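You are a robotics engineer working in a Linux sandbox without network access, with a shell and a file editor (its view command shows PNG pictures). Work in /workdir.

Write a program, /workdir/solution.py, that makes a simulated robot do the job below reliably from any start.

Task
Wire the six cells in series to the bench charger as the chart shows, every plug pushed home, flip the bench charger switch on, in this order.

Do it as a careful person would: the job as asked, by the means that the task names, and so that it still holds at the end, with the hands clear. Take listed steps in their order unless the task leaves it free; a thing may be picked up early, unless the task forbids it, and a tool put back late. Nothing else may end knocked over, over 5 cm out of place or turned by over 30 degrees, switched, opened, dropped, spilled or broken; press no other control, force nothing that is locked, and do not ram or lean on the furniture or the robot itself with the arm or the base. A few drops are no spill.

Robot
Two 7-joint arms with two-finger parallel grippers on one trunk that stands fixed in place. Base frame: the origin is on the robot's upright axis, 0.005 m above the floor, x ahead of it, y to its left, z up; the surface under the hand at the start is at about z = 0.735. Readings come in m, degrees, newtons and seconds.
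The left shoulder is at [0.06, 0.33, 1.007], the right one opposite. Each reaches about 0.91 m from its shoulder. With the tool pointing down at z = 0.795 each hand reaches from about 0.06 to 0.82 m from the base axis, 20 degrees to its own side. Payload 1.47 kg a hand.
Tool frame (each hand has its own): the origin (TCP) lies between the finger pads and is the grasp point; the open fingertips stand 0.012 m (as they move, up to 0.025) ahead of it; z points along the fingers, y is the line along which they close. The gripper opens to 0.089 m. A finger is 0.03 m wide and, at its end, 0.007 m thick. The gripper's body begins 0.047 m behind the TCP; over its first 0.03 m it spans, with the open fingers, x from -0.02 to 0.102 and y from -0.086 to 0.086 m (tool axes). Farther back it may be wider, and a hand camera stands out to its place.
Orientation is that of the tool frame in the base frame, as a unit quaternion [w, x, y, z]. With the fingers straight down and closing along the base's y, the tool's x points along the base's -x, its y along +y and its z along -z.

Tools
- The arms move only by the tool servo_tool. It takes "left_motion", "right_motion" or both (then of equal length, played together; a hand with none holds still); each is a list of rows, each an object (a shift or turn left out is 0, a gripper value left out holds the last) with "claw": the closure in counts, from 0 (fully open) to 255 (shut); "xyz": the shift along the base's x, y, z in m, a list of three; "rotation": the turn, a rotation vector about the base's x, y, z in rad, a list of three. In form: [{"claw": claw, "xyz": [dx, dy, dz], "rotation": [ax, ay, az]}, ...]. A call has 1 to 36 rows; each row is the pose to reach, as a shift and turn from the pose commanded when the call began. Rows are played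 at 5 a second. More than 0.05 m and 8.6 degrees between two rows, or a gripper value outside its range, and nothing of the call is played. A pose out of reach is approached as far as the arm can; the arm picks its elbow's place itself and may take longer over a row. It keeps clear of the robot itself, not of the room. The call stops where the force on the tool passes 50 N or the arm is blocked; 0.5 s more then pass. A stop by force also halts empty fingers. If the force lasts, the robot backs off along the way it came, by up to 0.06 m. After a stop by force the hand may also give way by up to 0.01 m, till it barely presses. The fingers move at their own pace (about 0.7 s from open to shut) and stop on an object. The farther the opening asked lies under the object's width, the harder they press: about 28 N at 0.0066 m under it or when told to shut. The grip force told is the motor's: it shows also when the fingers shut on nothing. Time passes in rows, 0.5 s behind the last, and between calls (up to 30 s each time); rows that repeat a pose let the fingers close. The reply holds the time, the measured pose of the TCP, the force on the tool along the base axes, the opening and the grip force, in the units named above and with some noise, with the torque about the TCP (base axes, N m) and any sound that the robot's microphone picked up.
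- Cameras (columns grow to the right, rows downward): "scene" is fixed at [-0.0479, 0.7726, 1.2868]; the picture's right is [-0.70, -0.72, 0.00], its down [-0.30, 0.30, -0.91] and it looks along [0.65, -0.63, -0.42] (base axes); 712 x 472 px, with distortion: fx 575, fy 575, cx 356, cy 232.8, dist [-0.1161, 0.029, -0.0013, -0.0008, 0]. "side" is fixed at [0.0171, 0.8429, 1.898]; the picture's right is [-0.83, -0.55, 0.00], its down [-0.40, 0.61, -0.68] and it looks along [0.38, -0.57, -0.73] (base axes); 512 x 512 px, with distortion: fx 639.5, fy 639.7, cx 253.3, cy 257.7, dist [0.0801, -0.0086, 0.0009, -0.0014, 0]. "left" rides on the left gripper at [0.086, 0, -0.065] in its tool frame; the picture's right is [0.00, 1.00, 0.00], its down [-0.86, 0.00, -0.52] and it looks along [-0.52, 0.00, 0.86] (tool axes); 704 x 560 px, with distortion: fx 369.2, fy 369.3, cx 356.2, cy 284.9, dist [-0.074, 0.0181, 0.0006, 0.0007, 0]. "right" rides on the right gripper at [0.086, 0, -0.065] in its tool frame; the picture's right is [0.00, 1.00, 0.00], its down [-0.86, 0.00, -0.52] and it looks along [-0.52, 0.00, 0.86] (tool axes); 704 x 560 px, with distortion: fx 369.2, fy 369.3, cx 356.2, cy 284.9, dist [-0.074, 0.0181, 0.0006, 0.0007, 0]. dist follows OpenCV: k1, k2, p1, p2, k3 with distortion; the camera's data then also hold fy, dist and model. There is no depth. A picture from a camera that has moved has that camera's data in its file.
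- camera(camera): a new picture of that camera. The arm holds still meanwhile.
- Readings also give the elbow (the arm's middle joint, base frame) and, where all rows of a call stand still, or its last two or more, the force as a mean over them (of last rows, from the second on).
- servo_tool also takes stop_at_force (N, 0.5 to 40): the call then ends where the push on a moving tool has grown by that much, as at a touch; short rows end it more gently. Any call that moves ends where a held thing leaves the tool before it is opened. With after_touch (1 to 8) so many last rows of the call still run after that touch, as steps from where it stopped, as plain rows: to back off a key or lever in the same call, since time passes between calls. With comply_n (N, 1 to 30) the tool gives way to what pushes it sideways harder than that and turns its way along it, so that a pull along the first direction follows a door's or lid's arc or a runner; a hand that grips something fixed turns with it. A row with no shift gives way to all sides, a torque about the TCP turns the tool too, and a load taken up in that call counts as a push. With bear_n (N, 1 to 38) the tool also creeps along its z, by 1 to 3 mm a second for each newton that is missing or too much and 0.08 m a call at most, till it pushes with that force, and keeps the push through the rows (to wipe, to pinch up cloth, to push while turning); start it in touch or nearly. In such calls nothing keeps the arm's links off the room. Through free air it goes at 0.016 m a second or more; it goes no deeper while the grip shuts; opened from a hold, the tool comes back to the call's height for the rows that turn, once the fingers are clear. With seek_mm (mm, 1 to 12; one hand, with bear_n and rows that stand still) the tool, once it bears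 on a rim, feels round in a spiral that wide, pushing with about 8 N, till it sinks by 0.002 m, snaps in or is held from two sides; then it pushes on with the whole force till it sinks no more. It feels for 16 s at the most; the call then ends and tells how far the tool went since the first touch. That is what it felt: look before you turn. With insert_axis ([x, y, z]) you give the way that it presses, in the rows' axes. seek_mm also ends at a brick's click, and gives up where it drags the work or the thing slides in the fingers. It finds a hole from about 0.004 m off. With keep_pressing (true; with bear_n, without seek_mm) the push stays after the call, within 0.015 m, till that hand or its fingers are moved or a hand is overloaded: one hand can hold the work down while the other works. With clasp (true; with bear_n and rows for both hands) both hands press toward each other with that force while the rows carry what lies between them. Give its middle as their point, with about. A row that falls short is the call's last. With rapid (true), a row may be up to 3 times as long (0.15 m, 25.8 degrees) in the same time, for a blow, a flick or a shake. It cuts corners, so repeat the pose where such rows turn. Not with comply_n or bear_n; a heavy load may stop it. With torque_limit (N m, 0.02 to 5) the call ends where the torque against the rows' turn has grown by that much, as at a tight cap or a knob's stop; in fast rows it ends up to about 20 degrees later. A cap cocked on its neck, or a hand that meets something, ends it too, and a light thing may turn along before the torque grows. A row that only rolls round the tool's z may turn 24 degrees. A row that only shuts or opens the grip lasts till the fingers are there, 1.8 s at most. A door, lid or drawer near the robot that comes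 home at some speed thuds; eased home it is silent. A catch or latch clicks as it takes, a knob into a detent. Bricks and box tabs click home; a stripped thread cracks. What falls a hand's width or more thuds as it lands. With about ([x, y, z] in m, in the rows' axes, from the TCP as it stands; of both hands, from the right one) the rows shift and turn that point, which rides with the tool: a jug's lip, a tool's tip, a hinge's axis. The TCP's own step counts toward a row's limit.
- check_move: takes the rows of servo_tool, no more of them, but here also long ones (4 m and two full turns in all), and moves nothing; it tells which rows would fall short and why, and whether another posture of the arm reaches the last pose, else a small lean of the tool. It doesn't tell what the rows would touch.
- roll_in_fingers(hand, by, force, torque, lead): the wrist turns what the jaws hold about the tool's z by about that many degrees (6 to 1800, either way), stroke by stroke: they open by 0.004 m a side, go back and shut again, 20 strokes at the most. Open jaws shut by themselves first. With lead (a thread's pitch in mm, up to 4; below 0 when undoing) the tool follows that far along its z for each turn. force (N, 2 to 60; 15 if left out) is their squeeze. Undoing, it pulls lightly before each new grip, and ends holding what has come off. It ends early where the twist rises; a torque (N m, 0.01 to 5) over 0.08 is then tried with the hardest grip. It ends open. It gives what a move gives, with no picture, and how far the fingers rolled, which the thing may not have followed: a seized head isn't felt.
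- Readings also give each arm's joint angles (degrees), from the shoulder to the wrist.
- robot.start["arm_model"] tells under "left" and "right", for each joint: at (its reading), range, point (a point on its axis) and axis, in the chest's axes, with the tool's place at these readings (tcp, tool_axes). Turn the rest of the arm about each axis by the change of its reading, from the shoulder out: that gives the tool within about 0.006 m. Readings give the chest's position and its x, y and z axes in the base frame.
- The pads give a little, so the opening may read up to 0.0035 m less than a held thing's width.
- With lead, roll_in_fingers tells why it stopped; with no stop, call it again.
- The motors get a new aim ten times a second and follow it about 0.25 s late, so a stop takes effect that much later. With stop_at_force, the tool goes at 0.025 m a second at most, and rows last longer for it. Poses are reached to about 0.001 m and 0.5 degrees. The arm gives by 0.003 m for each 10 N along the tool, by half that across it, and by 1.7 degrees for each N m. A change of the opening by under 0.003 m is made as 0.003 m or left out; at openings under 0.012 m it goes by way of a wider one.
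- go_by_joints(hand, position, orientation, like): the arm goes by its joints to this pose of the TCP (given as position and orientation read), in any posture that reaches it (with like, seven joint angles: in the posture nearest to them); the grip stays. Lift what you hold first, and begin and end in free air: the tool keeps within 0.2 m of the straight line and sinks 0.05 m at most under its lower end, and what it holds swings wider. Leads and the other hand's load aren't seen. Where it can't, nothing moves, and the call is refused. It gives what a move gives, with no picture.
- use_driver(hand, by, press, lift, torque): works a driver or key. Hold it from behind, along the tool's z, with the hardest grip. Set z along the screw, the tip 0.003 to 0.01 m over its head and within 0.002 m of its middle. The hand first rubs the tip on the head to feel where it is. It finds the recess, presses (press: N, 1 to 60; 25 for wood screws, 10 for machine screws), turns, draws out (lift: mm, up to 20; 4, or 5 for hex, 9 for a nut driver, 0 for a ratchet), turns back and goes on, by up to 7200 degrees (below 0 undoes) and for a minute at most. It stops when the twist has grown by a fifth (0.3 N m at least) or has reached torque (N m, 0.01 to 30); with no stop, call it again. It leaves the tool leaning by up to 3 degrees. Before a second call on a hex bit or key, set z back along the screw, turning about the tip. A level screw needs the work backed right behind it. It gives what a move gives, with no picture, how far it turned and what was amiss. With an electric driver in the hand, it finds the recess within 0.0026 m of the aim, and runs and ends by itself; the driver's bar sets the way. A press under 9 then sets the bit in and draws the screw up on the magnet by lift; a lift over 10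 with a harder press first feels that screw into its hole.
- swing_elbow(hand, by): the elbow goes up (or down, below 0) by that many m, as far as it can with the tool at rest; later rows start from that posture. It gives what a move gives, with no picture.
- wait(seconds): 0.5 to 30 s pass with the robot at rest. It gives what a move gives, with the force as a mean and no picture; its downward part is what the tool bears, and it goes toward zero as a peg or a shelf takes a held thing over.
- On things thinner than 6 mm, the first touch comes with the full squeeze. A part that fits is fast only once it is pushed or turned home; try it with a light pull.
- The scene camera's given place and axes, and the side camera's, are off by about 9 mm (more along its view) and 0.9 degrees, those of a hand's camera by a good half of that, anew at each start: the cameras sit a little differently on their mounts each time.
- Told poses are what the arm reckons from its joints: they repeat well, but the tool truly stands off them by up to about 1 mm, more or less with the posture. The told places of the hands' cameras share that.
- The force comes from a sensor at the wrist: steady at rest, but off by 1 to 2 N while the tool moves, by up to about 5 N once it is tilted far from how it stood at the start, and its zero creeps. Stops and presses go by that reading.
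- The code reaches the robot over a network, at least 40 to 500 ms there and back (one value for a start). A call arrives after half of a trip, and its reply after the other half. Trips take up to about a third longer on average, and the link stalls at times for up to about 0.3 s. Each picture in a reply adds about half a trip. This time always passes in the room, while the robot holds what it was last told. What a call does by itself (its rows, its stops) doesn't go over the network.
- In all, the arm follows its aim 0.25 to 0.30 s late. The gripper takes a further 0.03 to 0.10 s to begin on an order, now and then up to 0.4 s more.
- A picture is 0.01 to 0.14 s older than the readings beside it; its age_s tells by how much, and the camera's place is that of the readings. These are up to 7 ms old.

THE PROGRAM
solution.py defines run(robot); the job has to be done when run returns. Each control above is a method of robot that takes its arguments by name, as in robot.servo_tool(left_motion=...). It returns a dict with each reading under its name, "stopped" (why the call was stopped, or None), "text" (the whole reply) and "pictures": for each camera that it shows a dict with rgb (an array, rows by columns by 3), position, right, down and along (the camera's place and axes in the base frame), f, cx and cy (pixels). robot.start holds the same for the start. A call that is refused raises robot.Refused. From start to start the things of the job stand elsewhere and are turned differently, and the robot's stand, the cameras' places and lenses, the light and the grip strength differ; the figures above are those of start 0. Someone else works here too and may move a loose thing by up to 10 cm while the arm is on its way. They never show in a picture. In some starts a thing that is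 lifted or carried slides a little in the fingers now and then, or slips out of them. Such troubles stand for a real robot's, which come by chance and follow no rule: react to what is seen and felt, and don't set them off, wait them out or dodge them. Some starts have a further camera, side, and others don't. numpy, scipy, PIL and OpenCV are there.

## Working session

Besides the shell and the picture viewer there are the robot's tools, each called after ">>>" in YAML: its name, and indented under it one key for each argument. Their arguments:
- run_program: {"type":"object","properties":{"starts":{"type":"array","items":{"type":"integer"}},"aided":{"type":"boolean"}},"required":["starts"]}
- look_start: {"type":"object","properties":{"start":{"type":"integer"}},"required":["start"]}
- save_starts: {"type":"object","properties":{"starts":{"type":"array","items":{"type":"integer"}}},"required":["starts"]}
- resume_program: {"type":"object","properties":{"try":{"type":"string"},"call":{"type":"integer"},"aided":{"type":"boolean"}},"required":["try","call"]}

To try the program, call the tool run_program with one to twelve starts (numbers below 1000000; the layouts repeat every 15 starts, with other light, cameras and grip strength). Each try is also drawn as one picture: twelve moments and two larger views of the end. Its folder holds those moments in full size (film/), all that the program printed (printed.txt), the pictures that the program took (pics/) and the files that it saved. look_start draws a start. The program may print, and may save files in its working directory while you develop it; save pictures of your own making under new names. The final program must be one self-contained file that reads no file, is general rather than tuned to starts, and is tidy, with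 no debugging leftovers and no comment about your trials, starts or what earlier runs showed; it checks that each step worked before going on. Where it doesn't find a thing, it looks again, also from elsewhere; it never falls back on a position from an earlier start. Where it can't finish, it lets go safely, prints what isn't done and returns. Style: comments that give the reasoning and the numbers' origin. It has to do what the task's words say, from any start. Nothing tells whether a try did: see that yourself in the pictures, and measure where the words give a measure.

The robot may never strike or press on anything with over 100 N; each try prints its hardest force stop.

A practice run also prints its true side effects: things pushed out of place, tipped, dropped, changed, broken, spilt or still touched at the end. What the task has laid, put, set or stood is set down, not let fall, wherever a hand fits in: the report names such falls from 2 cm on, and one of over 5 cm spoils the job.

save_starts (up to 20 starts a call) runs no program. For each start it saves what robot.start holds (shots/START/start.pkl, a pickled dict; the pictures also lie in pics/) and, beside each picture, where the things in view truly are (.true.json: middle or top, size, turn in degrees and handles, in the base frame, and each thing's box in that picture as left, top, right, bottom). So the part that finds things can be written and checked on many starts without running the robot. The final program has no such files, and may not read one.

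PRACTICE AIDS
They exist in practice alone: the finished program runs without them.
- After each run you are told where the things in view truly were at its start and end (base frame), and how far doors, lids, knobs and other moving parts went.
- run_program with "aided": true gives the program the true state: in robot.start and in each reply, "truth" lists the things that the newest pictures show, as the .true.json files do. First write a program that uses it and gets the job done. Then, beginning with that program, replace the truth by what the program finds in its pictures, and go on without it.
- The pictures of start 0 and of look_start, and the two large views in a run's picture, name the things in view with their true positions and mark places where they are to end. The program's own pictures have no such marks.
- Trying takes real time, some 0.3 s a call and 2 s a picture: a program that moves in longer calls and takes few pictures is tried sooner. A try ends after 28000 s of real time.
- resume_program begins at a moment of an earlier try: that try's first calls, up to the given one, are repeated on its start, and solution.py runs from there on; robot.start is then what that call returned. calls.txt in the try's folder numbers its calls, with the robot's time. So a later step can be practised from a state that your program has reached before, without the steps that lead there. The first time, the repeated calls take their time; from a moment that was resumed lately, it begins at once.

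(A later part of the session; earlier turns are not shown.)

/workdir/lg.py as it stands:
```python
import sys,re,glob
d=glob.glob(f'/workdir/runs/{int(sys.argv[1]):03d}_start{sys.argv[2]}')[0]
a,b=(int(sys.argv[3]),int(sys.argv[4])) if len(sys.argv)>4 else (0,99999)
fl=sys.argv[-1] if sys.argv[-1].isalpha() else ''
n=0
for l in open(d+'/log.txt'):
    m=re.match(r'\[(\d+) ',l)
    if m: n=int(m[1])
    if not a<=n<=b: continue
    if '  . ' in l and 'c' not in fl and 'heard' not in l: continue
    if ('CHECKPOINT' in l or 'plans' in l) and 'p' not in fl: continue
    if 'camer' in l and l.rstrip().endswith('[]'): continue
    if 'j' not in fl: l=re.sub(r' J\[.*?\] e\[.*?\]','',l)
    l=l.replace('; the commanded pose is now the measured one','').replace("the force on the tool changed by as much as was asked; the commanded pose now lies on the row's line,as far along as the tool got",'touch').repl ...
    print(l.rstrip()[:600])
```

```bash
cd /workdir && ls && ls runs && wc -l src/* && python lg.py 10 13 c
```

```text
build.py
common.py
dev.py
e1.py
e2.py
e3.py
e4.py
e5.py
e6.py
kin.py
lg.py
lib0.py
pics
runs
shots
show.py
solution.py
src
start0
t1.py
t2.py
t3.py
t4.py
t5.py
t6.py
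t7.py
tr_sw.py
v
002_start0
003_start0
004_start0
005_start0
006_start0
007_start0
008_start13
008_start2
008_start4
008_start7
009_start0
009_start13
009_start2
009_start7
010_start13
  212 src/a_base.py
  149 src/b_rig.py
  220 src/c_plugs.py
  151 src/d_arms.py
  434 src/e_job.py
   55 src/z_dev.py
 1221 total
[33 46]   . wait {'seconds': 0.5} 1s | R [0.5797,-0.06,0.9601] F[0.3,0.8,0.8] op 0.0887/0 | L [0.3801,0.3399,1.0998] F[0.6,0.0,-0.4] op 0.0887/0
[34 49]   . servo  2s | R [0.4304,-0.2203,1.0109] F[-0.1,0.8,0.5] op 0.0887/0
[35 52]   . go_by  2s | R [0.5437,-0.32,1.0154] F[0.6,0.7,0.7] op 0.0887/0
[36 54]   . servo  2s | R [0.6234,-0.27,0.9159] F[0.5,0.6,0.7] op 0.0000/23
[38 56]   . servo  2s | R [0.6231,-0.2702,0.8675] F[0.5,0.4,0.8] op 0.0000/23
[39 58]   . servo  1s | R [0.6231,-0.2702,0.8617] F[0.5,0.4,0.7] op 0.0000/22
[40 59]   . servo  1s | R [0.6233,-0.2699,0.8589] F[-0.3,0.6,3.3] op 0.0000/22
[41 60]   . servo  1s | R [0.6241,-0.2701,0.8555] F[1.1,-0.2,5.3] op 0.0000/23 >> heard: click
[43 62]   . servo  2s | R [0.6228,-0.2705,0.9125] F[0.6,0.4,0.4] op 0.0000/22
[44 63]   . servo  1s | R [0.6232,-0.2692,0.9155] F[0.6,0.5,0.6] op 0.0000/23
[46 66]   . servo  2s | R [0.5435,-0.3205,1.0152] F[0.6,0.5,0.6] op 0.0000/23
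```

```bash
cd /workdir && cat src/a_base.py src/b_rig.py
```

```text
"""Wire six cells in series to the bench charger, then switch the charger on.

The plugs lie flat but go in upright, and a lead's free end must not be left
to dangle over the cells. So each lead is handled with both hands:

  1. one hand lifts it off the bench by a plug, and the other plug hangs free;
  2. the other hand takes that plug in the air, in a grip fit for plugging in;
  3. the first hand lets go and takes its own plug anew in the same way;
  4. the right hand, then the left, pushes its plug home until it snaps.

Everything is found with the hand cameras, which are first calibrated on the
sockets. Lengths are in m, angles in degrees and forces in N, in the base frame
unless said otherwise.
"""
import itertools

import cv2
import numpy as np
from scipy import ndimage
from scipy.optimize import least_squares
from scipy.spatial.transform import Rotation

HANDS = ("right", "left")
OTHER = {"right": "left", "left": "right"}
X, Y, Z = np.eye(3)


class Trouble(Exception):
    """A step did not work; the caller may try it again another way."""


# ---------------------------------------------------------------- geometry

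def unit(v):
    return v / np.linalg.norm(v, axis=-1, keepdims=True)


def turn(axis, degrees):
    return cv2.Rodrigues(unit(np.asarray(axis, float)) * np.radians(degrees))[0]


def rotvec(matrix):
    return Rotation.from_matrix(matrix).as_rotvec()


def level(heading):
    """The level unit vector of that heading (0 is ahead, 90 is left)."""
    return turn(Z, heading) @ X


def heading_of(v):
    return np.degrees(np.arctan2(v[1], v[0]))


def angle_between(a, b):
    return np.degrees(np.arccos(np.clip(unit(a) @ unit(b), -1, 1)))


def camera_over(heading, tilt):
    """Tool axes: fingers tilted from straight down toward the heading, camera on that side."""
    return turn(Z, heading) @ turn(Y, -tilt) @ np.diag([1.0, -1.0, -1.0])


def camera_under(heading, tilt):
    """The same with the camera on the near, low side, from where it sees a held plug side on."""
    return turn(Z, heading) @ turn(Y, -tilt) @ np.diag([-1.0, 1.0, -1.0])


def fit_rigid(model, seen):
    """The turn about z and the shift that lay the model's points best on the seen ones."""
    a, b = model - model.mean(0), seen - seen.mean(0)
    yaw = np.degrees(np.arctan2(np.cross(a, b)[:, 2].sum(), (a[:, :2] * b[:, :2]).sum()))
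    return yaw, seen.mean(0) - turn(Z, yaw) @ model.mean(0)


# ----------------------------------------------------------------- cameras

# The hand camera's right, down and along axes in the tool frame (robot's data).
CAMERA_AXES = np.array([[0, -0.856, -0.517], [1, 0, 0], [0, -0.517, 0.856]])
CAMERA_PLACE = np.array([0.086, 0, -0.065])
# Pictures are balanced so that the bench's green mat has this colour.
MAT_COLOUR = np.array([88.0, 118.0, 95.0])


class Lens:
    """What is learnt about one hand camera: how it truly sits, and its colour cast."""

    def __init__(self):
        self.told_place = CAMERA_PLACE      # of the camera in the tool frame
        self.error = np.zeros(6)            # turn and shift of the mount, in tool axes
        self.gain = np.ones(3)


class View:
    """One picture of a hand camera, with the geometry to measure in it."""

    def __init__(self, picture, lens, opening):
        self.raw, self.lens, self.opening = picture["rgb"], lens, opening
        axes = np.array([picture["right"], picture["down"], picture["along"]]).T
        self.tool_axes = Rotation.from_matrix(axes @ CAMERA_AXES.T).as_matrix()
        self.told_position = np.array(picture["position"])
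        self.focal = np.array([picture["f"], picture.get("fy", picture["f"])])
        self.centre = np.array([picture["cx"], picture["cy"]])
        self.dist = np.array(picture.get("dist", np.zeros(5)), float)

    @property
    def rgb(self):
        return self.raw * self.lens.gain.astype(np.float32)

    @property
    def tcp(self):
        return self.told_position - self.tool_axes @ self.lens.told_place

    @property
    def position(self):
        return self.told_position + self.tool_axes @ self.lens.error[3:]

    @property
    def axes(self):
        return self.tool_axes @ cv2.Rodrigues(self.lens.error[:3])[0] @ CAMERA_AXES

    def project(self, points):
        """Pixels of points; what lies behind the camera lands far outside the picture."""
        c = (np.asarray(points) - self.position) @ self.axes
        depth = np.maximum(c[..., 2], 1e-4)
        x, y = np.clip(c[..., 0] / depth, -3, 3), np.clip(c[..., 1] / depth, -3, 3)
        k1, k2, p1, p2, k3 = self.dist
        r = x * x + y * y
        g = 1 + r * (k1 + r * (k2 + r * k3))
        bent = np.stack([x * g + 2 * p1 * x * y + p2 * (r + 2 * x * x),
                         y * g + p1 * (r + 2 * y * y) + 2 * p2 * x * y], -1)
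        return bent * self.focal + self.centre

    def indices(self, points):
        """The columns and rows of the pixels nearest to where points show."""
        pixels = np.clip(np.round(self.project(points)).astype(int), 0, np.array(self.raw.shape[1::-1]) - 1)
        return pixels[..., 0], pixels[..., 1]

    def rays(self, pixels):
        bent = (np.reshape(pixels, (-1, 1, 2)) - self.centre) / self.focal
        flat = cv2.undistortPoints(bent, np.eye(3), self.dist).reshape(-1, 2)
        return unit(np.c_[flat, np.ones(len(flat))] @ self.axes.T)

    def at_height(self, pixels, z):
        rays = self.rays(pixels)
        return self.position + rays * ((z - self.position[2]) / rays[:, 2:])

    def shows(self, pixels, margin=4):
        """Whether pixels lie in the picture and clear of the camera's own fingers.

        The fingers' outline is that of their inner faces, from the fingertip's
        corner on the camera's side back to the knuckles, which spread outward.
        """
        u, v = pixels[..., 0], pixels[..., 1]
        height, width = self.raw.shape[:2]
        free = (u > margin) & (u < width - margin) & (v > margin) & (v < height - margin)
        half, tip = self.opening / 2, fingertip(self.opening)
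        for side in (1, -1):
            corners = np.array([[0.015, side * half, tip], [0.015, side * (half + 0.008), tip],
                                [-0.015, side * half, tip]])
            near, outer, far = self.project(self.tcp + corners @ self.tool_axes.T)
            inner = np.interp(v, [near[1], far[1]], [near[0], far[0]])
            below = v - near[1]
            spread = 0.8 * below + 2.0 * np.maximum(below - 110, 0)
            free &= ~((below > -margin) & (side * (u - inner) > -margin)
                      & (side * (u - outer[0]) < spread + margin))
        return free

    def flatten(self, middle, across, down, half_size, step):
        """The picture laid onto a plane: its colours, where they are valid, and the points."""
        a, b = (np.arange(-round(h / step), round(h / step) + 1) * step for h in half_size)
        points = middle + a[None, :, None] * across + b[:, None, None] * down
        pixels = self.project(points).astype(np.float32)
        return cv2.remap(self.rgb, pixels, None, cv2.INTER_LINEAR), self.shows(pixels), points


def fingertip(opening):
    """How far the fingertips stand ahead of the TCP: they swing on an arc as they shut."""
    return np.interp(opening, [0, 0.012, 0.037, 0.06, 0.089], [0.025, 0.025, 0.0238, 0.02, 0.012])


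def mat_gain(views):
    """The gains that give the mat, which fills most of a view from above, its usual colour."""
    pixels = np.concatenate([v.raw[:350:4, ::4].reshape(-1, 3) for v in views]) + 1.0
    r, g, b = pixels.T
    green = (g * g > 1.25 * r * b) & (b < 1.6 * r) & (r < 1.5 * b) & (g > 35)
    if green.mean() < 0.05:
        return np.ones(3)
    return MAT_COLOUR / np.median(pixels[green], axis=0)


def ramp(value, low, high):
    return np.clip((value - low) / (high - low), 0, 1)


def likeness(rgb, colour):
    """From 0 to 1, how much balanced pixels look like that colour, in light or shade."""
    r, g, b = (rgb[..., i] + 6 for i in range(3))      # the 6 calms the grain of dark pixels
    if colour == "blue":
        return ramp(b / g, 1.15, 1.65) * ramp(b / r, 1.2, 1.7)
    if colour == "red":
        return ramp(r / g, 1.3, 2.1) * ramp(b / g, 0.62, 0.75)
    if colour == "orange":
        return ramp(r / g, 1.2, 1.5) * ramp(g / b, 1.3, 1.6)
    if colour == "mat":
        return ramp(g / r, 1.02, 1.12) * ramp(g / b, 1.02, 1.1) * ramp(r / g, 0.45, 0.55)
    # Black plastic is dark and colourless, whereas the mat stays green in the shade.
    brightest = np.maximum(np.maximum(r, g), b)
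    spread = brightest - np.minimum(np.minimum(r, g), b)
    return ramp(-brightest, -110, -80) * ramp(0.05 * brightest - spread, -10, -5)


# ------------------------------------------------------- cells and charger

# The sockets as the chart draws them, in a frame in the middle of the cells,
# x away from the robot and y to its left: cells 1 to 3 from right to left at
# the back, 4 to 6 from left to right in front. The cells stand 0.09 apart, and
# a cell's sockets 0.042. Plus sockets are red.
SOCKETS = {"charger+": (0.048, -0.191), "charger-": (-0.020, -0.191)}
for _cell, (_x, _y) in enumerate([(1, -1), (1, 0), (1, 1), (-1, 1), (-1, 0), (-1, -1)], 1):
    SOCKETS[f"{_cell}+"] = (0.045 * _x, 0.09 * _y - 0.021 * _x)
    SOCKETS[f"{_cell}-"] = (0.045 * _x, 0.09 * _y + 0.021 * _x)
SOCKETS = {name: np.array([x, y, 0]) for name, (x, y) in SOCKETS.items()}
SOCKET_HEIGHT = 0.096       # of the sockets' tops over the bench
BENCH_ROUGHLY = 0.74        # from the robot's data; only a first guess for the calibration


def red_sockets(view, z):
    """The pixels of the plus sockets, by name, from red patches that form the chart's pattern."""
    red = (likeness(view.rgb, "red") > 0.4).astype(np.uint8)
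    spots = []
    for outline in cv2.findContours(red, cv2.RETR_EXTERNAL, cv2.CHAIN_APPROX_NONE)[0]:
        if len(outline) > 20:
            flat = view.at_height(outline.astype(float), z)[:, :2].astype(np.float32)
            (x, y), size, _ = cv2.minAreaRect(flat * 1000)
            filled = cv2.contourArea(flat * 1000) / max(size[0] * size[1], 1)
            if 15 < min(size) and max(size) < 36 and filled > 0.7:      # a block is 20 mm square
                spots.append([x / 1000, y / 1000, z])
    spots = np.array(spots)
    names = [name for name in SOCKETS if name.endswith("+")]
    model = np.array([SOCKETS[name] for name in names])
    best, found = 0, {}
    for spot, anchor, yaw in itertools.product(spots, model, range(-30, 31, 2)):
        laid = (model - anchor) @ turn(Z, yaw).T + spot
        gaps = np.linalg.norm(laid[:, None] - spots, axis=2)
        score = np.maximum(0, 1 - (gaps.min(1) / 0.02) ** 2).sum()
        if score > best:
            best = score
            found = {name: view.project(spots[gap.argmin()])
                     for name, gap in zip(names, gaps) if gap.min() < 0.018}
    return found if len(found) >= 5 else {}


def socket_ring(view, guess, reach):
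    """The pixel of a socket's metal ring (radius 3 mm) within reach of the guess, or None."""
    step = 0.00025
    rgb, valid, points = view.flatten(guess, X, Y, (reach + 0.007,) * 2, step)
    radius = np.hypot(*np.mgrid[-28:29, -28:29]) * step
    ring = np.exp(-0.5 * ((radius - 0.003) / 0.0005) ** 2).astype(np.float32)
    # The bore is left out, as it is dark or glints depending on the light.
    counted = ((radius > 0.0024) & (radius < 0.007)).astype(np.float32)
    match = cv2.matchTemplate(np.ascontiguousarray(rgb[..., 1]), ring, cv2.TM_CCOEFF_NORMED, mask=counted)
    match = np.nan_to_num(match, posinf=0, neginf=0)
    match *= ndimage.minimum_filter(valid, 33)[28:-28, 28:-28]
    i, j = np.unravel_index(match.argmax(), match.shape)
    if match[i, j] < 0.62 or not (0 < i < match.shape[0] - 1 and 0 < j < match.shape[1] - 1):
        return None
    shift = parabola(*match[i, j - 1:j + 2]) * X + parabola(*match[i - 1:i + 2, j]) * Y
    return view.project(points[i + 28, j + 28] + shift * step)


def parabola(before, peak, after):
    """Where the top lies between three samples, in samples from the middle one."""
    return np.clip(0.5 * (after - before) / np.maximum(2 * peak - before - after, 1e-9), -0.5, 0.5)


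def adjust(sightings, sockets, lenses):
    """Bundle adjustment: the sockets' places and both cameras' mount errors, in place.

    Each view may also be off a little as a whole, as the arm is from its told pose.
    """
    names = list(sockets)
    count = len(names)

    def unpack(x):
        for k, lens in enumerate(lenses):
            lens.error = x[6 * k:6 * k + 6] * np.repeat([0.01, 0.005], 3)      # the mounts' scatter
        places = np.c_[x[13:13 + 2 * count].reshape(-1, 2), np.full(count, x[12])] / 1000
        return dict(zip(names, places)), x[13 + 2 * count:].reshape(-1, 3)

    def misfit(x):
        places, slack = unpack(x)
        parts = [x[:12], slack.ravel()]
        for (view, seen), off in zip(sightings, slack):
            points = np.array([places[name] for name in seen]) + off * 0.0004
            parts.append((view.project(points) - list(seen.values())).ravel() / 0.3)
        parts += [(places[name] - sockets[name]) / 0.05 for name in names]
        return np.concatenate(parts)

    first = np.array([sockets[name] for name in names]) * 1000
    start = np.r_[np.zeros(12), first[0, 2], first[:, :2].ravel(), np.zeros(3 * len(sightings))]
    start = least_squares(misfit, start, max_nfev=4).x
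    sockets.update(unpack(least_squares(misfit, start, loss="soft_l1", max_nfev=15).x)[0])


def calibrate(views, lenses):
    """All sockets' places from views of both hands; this also sets the lenses' errors."""
    z = BENCH_ROUGHLY + SOCKET_HEIGHT
    sightings = [(view, seen) for view in views if (seen := red_sockets(view, z))]
    if any(sum(view.lens is lens for view, _ in sightings) < 2 for lens in lenses):
        raise Trouble("the cells were not found in the pictures")
    sockets = {name: view.at_height(pixel, z)[0] for view, seen in sightings for name, pixel in seen.items()}
    adjust(sightings, sockets, lenses)
    rig = Rig(sockets)
    sockets = {name: rig.place(spot) for name, spot in SOCKETS.items()}
    for reach in (0.008, 0.003):
        sightings = []
        for view in views:
            rings = {name: socket_ring(view, place, reach) for name, place in sockets.items()}
            rings = {name: pixel for name, pixel in rings.items() if pixel is not None}
            if len(rings) >= 3:
                sightings.append((view, rings))
        adjust(sightings, sockets, lenses)
    unseen = [name for name in sockets if sum(name in seen for _, seen in sightings) < 2]
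    if unseen:
        raise Trouble(f"the sockets {unseen} were not found")
    log("rings", [len(s) for _, s in sightings], "rms", [round(float(np.std([v.project(sockets[n]) - p for n, p in s.items()], axis=0).mean()), 2) for v, s in sightings])  #dev
    return sockets


class Rig:
    """The cells and the charger as found: the sockets, and the frame of the whole group."""

    def __init__(self, sockets):
        self.sockets = sockets
        self.yaw, self.middle = fit_rigid(np.array([SOCKETS[name] for name in sockets]),
                                          np.array(list(sockets.values())))
        self.axes = turn(Z, self.yaw)
        self.bench = self.middle[2] - SOCKET_HEIGHT
        # What the hands keep off, as lowest and highest corners in this frame: the cells,
        # their wooden corner blocks, the charger, and the room that the chart may take up.
        self.boxes = [((-0.084, -0.135, -0.1), (0.084, 0.135, 0)), ((-0.1, -0.15, -0.1), (0.1, 0.15, -0.075)),
                      ((-0.068, -0.284, -0.1), (0.083, -0.163, 0.003)), ((0.11, -0.4, -0.1), (0.35, 0.07, 0)),
                      ((0.15, -0.4, 0), (0.35, 0.07, 0.17))]

    def place(self, local):
        return self.middle + np.asarray(local) @ self.axes.T

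    def local(self, points):
        return (points - self.middle) @ self.axes

    def clearance(self, points):
        """How far points are from the nearest box; below 0 inside one."""
        low, high = np.array(self.boxes).transpose(1, 0, 2)
        local = self.local(points)[..., None, :]
        return np.maximum(low - local, local - high).max(-1).min(-1)

    def hides(self, point, view):
        return self.clearance(np.linspace(point, view.position, 60)).min() < 0
```

```bash
cd /workdir && cat src/c_plugs.py src/d_arms.py
```

```text
# ------------------------------------------------------------------- plugs

# A plug's outline, measured in close pictures: its radius against the distance
# from the body's face. In turn: pin, body, cone, sleeve and cable.
PROFILE = np.array([(-18, 0.7), (-15.5, 1.9), (-0.01, 1.9), (0, 6), (30, 6), (33.5, 3.6),
                    (40, 2.6), (40.01, 2.1)]).T / 1000
PIN, BODY, RADIUS = 0.018, 0.030, 0.006


class Plug:
    """A plug's pose: the middle of its body's face, and the unit vector toward its cable."""

    def __init__(self, face, tail, score=0.0):
        self.face, self.tail, self.score = np.asarray(face, float), unit(np.asarray(tail, float)), score

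    def at(self, distance):
        return self.face + np.multiply.outer(distance, self.tail)

    @property
    def middle(self):
        return self.at(BODY / 2)

    def placed(self, position, axes):
        """From a tool's frame into the base frame."""
        return Plug(position + axes @ self.face, axes @ self.tail, self.score)

    def within(self, position, axes):
        """From the base frame into a tool's frame."""
        return Plug((self.face - position) @ axes, self.tail @ axes, self.score)

    def __repr__(self):  #dev
        return f"Plug({self.face.round(4)}, {self.tail.round(3)}, {self.score:.2f})"  #dev


def stencil(angle, step):
    """Weights that sum to 1 over a plug's coloured shape and to -1 over a band around it."""
    n = round(0.033 / step)
    down, across = np.mgrid[-n:n + 1, -n:n + 1] * step
    cos, sin = np.cos(np.radians(angle)), np.sin(np.radians(angle))
    along, aside = down * cos + across * sin + BODY / 2, np.abs(across * cos - down * sin)
    outside = np.maximum(aside - np.interp(np.maximum(along, 0), *PROFILE), -along)
    # The middle counts less, since a bare cable fills that too.
    shape = ramp(-outside, 0, 0.001) * (along < 0.044) * np.where((aside < 0.002) & (along < BODY), 0.5, 1)
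    band = ramp(outside, 0.0002, 0.0012) * ramp(-outside, -0.0045, -0.0035) * (along < 0.044)
    # The face and the shoulders count more, since only they fix the place along the axis.
    ends = 1 + 2 * (np.abs(along) < 0.004) + (np.abs(along - 0.032) < 0.007)
    return (ends * (shape / (ends * shape).sum() - band / (ends * band).sum())).astype(np.float32)


def plugs_on_plane(view, colour, middle, across, down, half_size, angles, step=0.001, least=0.5):
    """What looks like a plug lying in that plane, best first; angles count from down to across."""
    rgb, valid, points = view.flatten(middle, across, down, half_size, step)
    like = likeness(rgb, colour).astype(np.float32)
    if colour == "black":
        like[~valid] = 0.3      # the fingers are black too, so they speak neither for nor against
    best, best_angle = np.zeros_like(like), np.zeros_like(like)
    for angle in angles:
        match = cv2.filter2D(like, -1, stencil(angle, step), borderType=cv2.BORDER_CONSTANT)
        best_angle[match > best] = angle
        best = np.maximum(best, match)
    peaks = (best > least) & valid & (best == ndimage.maximum_filter(best, round(0.016 / step)))
    found = []
    for point, angle, score in zip(points[peaks], np.radians(best_angle[peaks]), best[peaks]):
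        tail = down * np.cos(angle) + across * np.sin(angle)
        found.append(Plug(point - tail * BODY / 2, tail, score))
    return sorted(found, key=lambda plug: -plug.score)


def hanging_plug(view, colour, guess, reach):
    """The plug that hangs within reach of the guess, or None. Its size tells how far off it is."""
    sight = (guess - view.position) * [1, 1, 0]
    distance, across = np.linalg.norm(sight), unit(np.cross(sight, Z))
    found = []
    # Planes 12 % apart in depth: the stencil bears that much difference in size.
    for depth in np.exp(np.arange(np.log(max(distance - reach, 0.08)), np.log(distance + reach), 0.12)):
        middle = view.position + (guess - view.position) * depth / distance
        found += plugs_on_plane(view, colour, middle, across, Z, (reach + 0.03,) * 2, range(-36, 37, 6))
    return max(found, key=lambda plug: plug.score, default=None)


def triangulate(views, plugs):
    """The plug that agrees with what each view found, whose depths are only rough."""
    rays = [unit(plug.middle - view.position) for view, plug in zip(views, plugs)]
    squares = [np.eye(3) - np.outer(ray, ray) for ray in rays]
    middle = np.linalg.solve(sum(squares), sum(s @ view.position for s, view in zip(squares, views)))
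    tail = np.linalg.svd([np.cross(ray, plug.tail) for ray, plug in zip(rays, plugs)])[2][2]
    tail = tail * np.sign(tail @ plugs[0].tail)
    return Plug(middle - tail * BODY / 2, tail)


def outline(plug, view):
    """Points on the plug's outline as this camera sees it, and the outward normals there."""
    eye = view.position - plug.face
    aside = unit(np.cross(plug.tail, eye))
    along = np.array([-15, -13, -11, -9, -7, -5, 1.5, 3, 4.5, 8, 13, 18, 23, 27, 31, 31.7, 32.4, 36, 38]) / 1000
    radius = np.interp(along, *PROFILE)[:, None]
    slope = (radius - np.interp(along + 1e-4, *PROFILE)[:, None]) / 1e-4
    # The body ends in its near rim where the face is turned away, else in its far rim.
    bulge = np.cross(aside, plug.tail) * np.sign(eye @ plug.tail)
    arc = np.radians([-50, -40, -30, 30, 40, 50])[:, None]
    points = [plug.at(along) + radius * aside, plug.at(along) - radius * aside,
              plug.face + RADIUS * (np.sin(arc) * aside + np.cos(arc) * bulge), [plug.at(-PIN)] * 3]
    normals = [slope * plug.tail + aside, slope * plug.tail - aside, np.tile(-plug.tail, (9, 1))]
    return np.concatenate(points), unit(np.concatenate(normals))


def edges_near(view, image, points, normals, reach):
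    """For each outline point, the contrast along its normal within reach pixels of it."""
    pixels = view.project(points)
    ways = unit(view.project(points + 1e-4 * normals) - pixels)
    steps = np.arange(-reach - 1, reach + 1.1, 0.5)
    # Three lines side by side calm the grain.
    spots = (pixels[:, None, None] + steps[:, None, None] * ways[:, None, None]
             + np.array([-1.5, 0, 1.5])[:, None] * (ways[:, ::-1] * [1, -1])[:, None, None])
    colours = cv2.remap(image, spots.reshape(len(points), -1, 2).astype(np.float32), None, cv2.INTER_LINEAR)
    colours = colours.reshape(len(points), -1, 3, 3).mean(2)
    return pixels, ways, steps[2:-2], np.linalg.norm(colours[:, 4:] - colours[:, :-4], axis=2)


def fit_plug(views, plug, holder=None):
    """The plug's pose refined so that its outline lies on edges in all views.

    With holder, the pose of the tool that has it, the plug stays midway between
    the pads, and what the fingers hide is left out. The score is the share of
    the outline that met an edge, in the worst view.
    """
    images, first = [view.rgb for view in views], plug
    sideways = np.linalg.svd(first.tail[None])[2][1:]

    def unpack(x):
        # Each view has a shift of its own (the arm's error) and a swelling (the lens's blur).
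        return Plug(first.face + x[:3] * 0.02, first.tail + x[3:5] @ sideways * 0.2), x[5:].reshape(-1, 4)

    def gaps(x):
        moved, slack = unpack(x)
        return [((view.project(outline(moved, view)[0] + off[:3] * 0.0003) - edge) * way).sum(1) + off[3] * 0.4
                for view, off, (edge, way, _, _) in zip(views, slack, matches)]

    def misfit(x):
        parts = [x] + [gap * weight / 0.6 for gap, (_, _, weight, _) in zip(gaps(x), matches)]
        if holder:
            parts.append(unpack(x)[0].within(*holder).at(np.array([0.01, BODY]))[:, 1] / 0.0004)
        return np.concatenate(parts)

    x = np.zeros(5 + 4 * len(views))
    for reach in (7, 5, 3, 2):
        plug, slack = unpack(x)
        matches = []
        for view, image, off in zip(views, images, slack):
            points, normals = outline(plug, view)
            pixels, ways, steps, contrast = edges_near(view, image, points + off[:3] * 0.0003, normals, reach)
            peaks = contrast * (contrast == ndimage.maximum_filter1d(contrast, 3, axis=1))
            best = 1 + (np.tanh(peaks / 40) * np.exp(-0.5 * (steps / reach) ** 2))[:, 1:-1].argmax(1)
            rows = np.arange(len(best))
            shift = steps[best] + 0.5 * parabola(*(contrast[rows, best + k] for k in (-1, 0, 1)))
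            seen = view.shows(pixels, 2) & ~behind_fingers(points, view, holder)
            matches.append((pixels + shift[:, None] * ways, ways, ramp(peaks[rows, best], 6, 20) * seen, seen))
        x = least_squares(misfit, x, loss="soft_l1" if reach > 3 else "cauchy", f_scale=1.5, max_nfev=8).x
    plug = unpack(x)[0]
    plug.score = min(((np.abs(gap) < 1.2) & (weight > 0.3)).sum() / max(seen.sum(), 12)
                     for gap, (_, _, weight, seen) in zip(gaps(x), matches))
    plug.debug = (matches, gaps(x), x)  #dev
    return plug


def behind_fingers(points, view, holder):
    """Which points the holding hand's fingers (0.03 wide, up to 0.014 thick) hide from the camera."""
    hidden = np.zeros(points.shape[:-1], bool)
    if holder:
        position, axes = holder
        for way in np.linspace(0, 0.03, 7):
            spot = (points + way * unit(view.position - points) - position) @ axes
            hidden |= ((np.abs(spot[..., 0]) < 0.016) & (spot[..., 2] < 0.026)
                       & (np.abs(np.abs(spot[..., 1]) - 0.013) < 0.0075))
    return hidden


def held_plug(views, colour, holder, guess):
    """The plug in the holder's fingers, in the tool frame.

    It may have slid or turned between the pads, so all poses in their midplane
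    within 9 mm and 24 degrees of the guess are rated by the edges and the
    colour under their outline, and the best one is refined.
    """
    position, axes = holder
    grid = np.arange(-9, 9.1, 0.6) / 1000
    shifts = (grid[:, None, None] * axes[:, 0] + grid[:, None] * axes[:, 2]).reshape(-1, 1, 3)
    maps = [(edge_strengths(view.rgb), likeness(view.rgb, colour)) for view in views]
    best = None
    for angle in range(-24, 25, 3):
        tail = turn(Y, angle) @ guess.tail
        plug = Plug(guess.at(0.02) - 0.02 * tail, tail).placed(position, axes)
        rating = -0.05 * ((shifts[:, 0] / 0.009) ** 2).sum(1) - 0.05 * (angle / 24) ** 2
        for view, (strengths, like) in zip(views, maps):
            points, normals = outline(plug, view)
            way = view.project(points + 1e-4 * normals) - view.project(points)
            sector = np.round(np.arctan2(way[:, 1], way[:, 0]) / np.pi * 8).astype(int) % 8
            u, v = view.indices(points + shifts)
            evidence = strengths[sector, v, u]
            u, v = view.indices(points - 0.0015 * normals + shifts)
            on_body = (points - plug.face) @ plug.tail > -0.001
            evidence = np.where(on_body, evidence * (0.5 + 0.7 * like[v, u]), evidence)
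            rating += np.where(behind_fingers(points + shifts, view, holder), 0.45, evidence).mean(1)
        if best is None or rating.max() > best.score:
            best = Plug(plug.face + shifts[rating.argmax(), 0], plug.tail, rating.max())
    return fit_plug(views, best, holder).within(position, axes)


def edge_strengths(rgb):
    """From 0 to 1, how clear an edge runs within 2 pixels, for eight directions of its normal."""
    dx, dy = (cv2.Sobel(rgb, cv2.CV_32F, *order) / 4 for order in ((1, 0), (0, 1)))
    whole = np.sqrt((dx * dx + dy * dy).sum(2))
    strengths = []
    for angle in np.arange(8) * np.pi / 8:
        aligned = np.linalg.norm(dx * np.float32(np.cos(angle)) + dy * np.float32(np.sin(angle)), axis=2)
        strength = ramp(whole, 8, 30) * ramp(aligned / (whole + 1e-6), 0.88, 0.96)
        strengths.append(cv2.GaussianBlur(cv2.dilate(strength, np.ones((3, 3))), (0, 0), 1))
    return np.array(strengths)


# -------------------------------------------------------------------- arms

FULL_OPENING = 0.089


class Arms:
    """Moves both arms to poses, each a pair of TCP and tool axes, and takes their pictures."""

    def __init__(self, robot):
        self.robot, self.reading = robot, robot.start
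        self.model = robot.start["arm_model"]
        self.chest = np.array(robot.start["chest position"])
        self.lenses = {hand: Lens() for hand in HANDS}
        for hand, lens in self.lenses.items():
            view = View(robot.start["pictures"][hand], lens, self.opening(hand))
            lens.told_place = (view.told_position - self.position(hand)) @ view.tool_axes

    def position(self, hand):
        return np.array(self.reading[f"{hand}_position"])

    def axes(self, hand):
        return Rotation.from_quat(np.roll(self.reading[f"{hand}_orientation"], -1)).as_matrix()

    def pose(self, hand):
        return self.position(hand), self.axes(hand)

    def force(self, hand):
        return np.array(self.reading[f"{hand}_force"])

    def opening(self, hand):
        return self.reading[f"{hand}_opening"]

    def holds_plug(self, hand):
        """A plug is 0.012 thick, and the opening may read up to 0.0035 less."""
        return 0.0085 < self.opening(hand) < 0.0135 and self.reading[f"{hand}_finger_force"] > 8

    def shoulder(self, hand):
        return self.chest + self.model[hand]["point"][0]

    def look(self, hand):
        return View(self.robot.camera(camera=hand)["pictures"][hand], self.lenses[hand], self.opening(hand))

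    def wait(self, seconds):
        self.reading = self.robot.wait(seconds=seconds)

    def play(self, rows, **options):
        self.reading = self.robot.servo_tool(**{f"{hand}_motion": rows[hand] for hand in rows}, **options)

    def grip(self, hand, opening):
        self.play({hand: [{"claw": claw(opening)}] * 2})

    def nudge(self, hand, shift, count, **options):
        """A shift of the commanded pose, in so many rows; for moves in touch with something."""
        self.play({hand: [{"xyz": (shift * k / count).tolist()} for k in range(1, count + 1)]}, **options)

    def move(self, hand, position, axes=None, opening=None, pace=0.035):
        pose = (position, self.axes(hand) if axes is None else axes)
        self.follow({hand: [pose]}, {hand: opening}, pace)

    def place(self, hand, position, axes=None):
        """A slow, exact move: what the first one leaves over is made good."""
        for _ in range(3):
            self.move(hand, position, axes, pace=0.02)
            if np.linalg.norm(self.position(hand) - position) < 0.0006:
                break

    def follow(self, paths, openings=None, pace=0.035):
        """Hands go through their lists of poses together, at pace m a row at most.

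        The speed eases in and out, so that leads swing little and the arms
        are at rest when the call returns.
        """
        paths = {hand: [self.pose(hand), *path] for hand, path in paths.items()}
        legs = np.max([[max(np.linalg.norm(np.subtract(b[0], a[0])) / pace,
                            np.degrees(np.linalg.norm(rotvec(b[1] @ a[1].T))) / 7.5, 0.01)
                        for a, b in itertools.pairwise(path)] for path in paths.values()], axis=0)
        marks = np.r_[0, np.cumsum(legs)]
        speeds = np.convolve(np.ones(int(np.ceil(marks[-1]))), [0.35, 0.35, 0.22, 0.08, 0])
        stages = np.interp(np.cumsum(speeds) / speeds.sum() * marks[-1], marks, range(len(marks)))
        poses = {hand: [path[0]] + [between(path, stage) for stage in stages] for hand, path in paths.items()}
        for first in range(0, len(stages), 36):
            rows = {}
            for hand in paths:
                origin, *coming = poses[hand][first:first + 37]
                rows[hand] = [{"xyz": (position - origin[0]).tolist(), "rotation": rotvec(axes @ origin[1].T).tolist()}
                              for position, axes in coming]
                if openings and openings.get(hand) is not None:
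                    rows[hand][0]["claw"] = claw(openings[hand])
            self.play(rows)
            if self.reading["stopped"]:
                raise Trouble(f"a move was stopped: {self.reading['stopped']}")
        for hand, path in paths.items():
            if not self.is_at(hand, *path[-1]):
                raise Trouble(f"the {hand} hand fell short of its aim")

    def is_at(self, hand, position, axes):
        return (np.linalg.norm(self.position(hand) - position) < 0.008
                and np.linalg.norm(rotvec(axes @ self.axes(hand).T)) < np.radians(5))

    def swing(self, hand, position, axes):
        """By the joints into the posture with the elbow up, which keeps it off the wall and the other arm."""
        try:
            self.reading = self.robot.go_by_joints(
                hand=hand, position=[float(c) for c in position], like=self.posture(hand, position, axes).tolist(),
                orientation=np.roll(Rotation.from_matrix(axes).as_quat(), 1).tolist())
        except self.robot.Refused as refusal:
            raise Trouble(f"the {hand} arm could not swing: {refusal}") from refusal
        if self.reading["stopped"] or not self.is_at(hand, position, axes):
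            raise Trouble(f"the {hand} arm did not finish its swing")

    def posture(self, hand, position, axes):
        """Joint angles for a pose, with the upper arm and the forearm rolled as little as may be."""
        model = self.model[hand]

        def misfit(angles):
            turned, shifted = np.eye(3), self.chest
            for axis, point, change in zip(model["axis"], model["point"], angles - model["at"]):
                step = turn(axis, change)
                turned, shifted = turned @ step, shifted + turned @ (point - step @ point)
            return np.r_[(turned @ model["tcp"] + shifted - position) * 1000,
                         rotvec(turned @ np.transpose(model["tool_axes"]) @ axes.T) * 300,
                         angles[2] * 0.03, angles[4] * 0.01]

        low, high = np.transpose(model["range"])
        bearing = heading_of(position - 0.2 * axes[:, 2] - self.shoulder(hand)) * model["axis"][0][2]
        bend = max(60 - 1.3 * angle_between(axes[:, 2], -Z), 10)
        tries = [least_squares(misfit, [bearing, 10, 0, 110, 0, bend, roll], bounds=(low + 3, high - 3), max_nfev=60)
                 for roll in (0, -120, 120)]
        return min(tries, key=lambda solution: solution.cost).x

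    def stretch(self, hand, position, axes):
        """How far the wrist is from the shoulder; 0.64 is a straight arm.

        The wrist stands 0.247 behind the TCP and 0.076 off the tool's axis (arm model).
        """
        reach = position - 0.247 * axes[:, 2] - self.shoulder(hand)
        along = reach @ axes[:, 2]
        return np.hypot(along, np.linalg.norm(reach - along * axes[:, 2]) - 0.076)


def claw(opening):
    return int(round(255 * (1 - opening / FULL_OPENING)))


def between(path, stage):
    """The pose at a fractional index of a list of poses."""
    k = min(int(stage), len(path) - 2)
    (a, a_axes), (b, b_axes), part = path[k], path[k + 1], stage - k
    return a + part * np.subtract(b, a), cv2.Rodrigues(part * rotvec(b_axes @ a_axes.T))[0] @ a_axes
```

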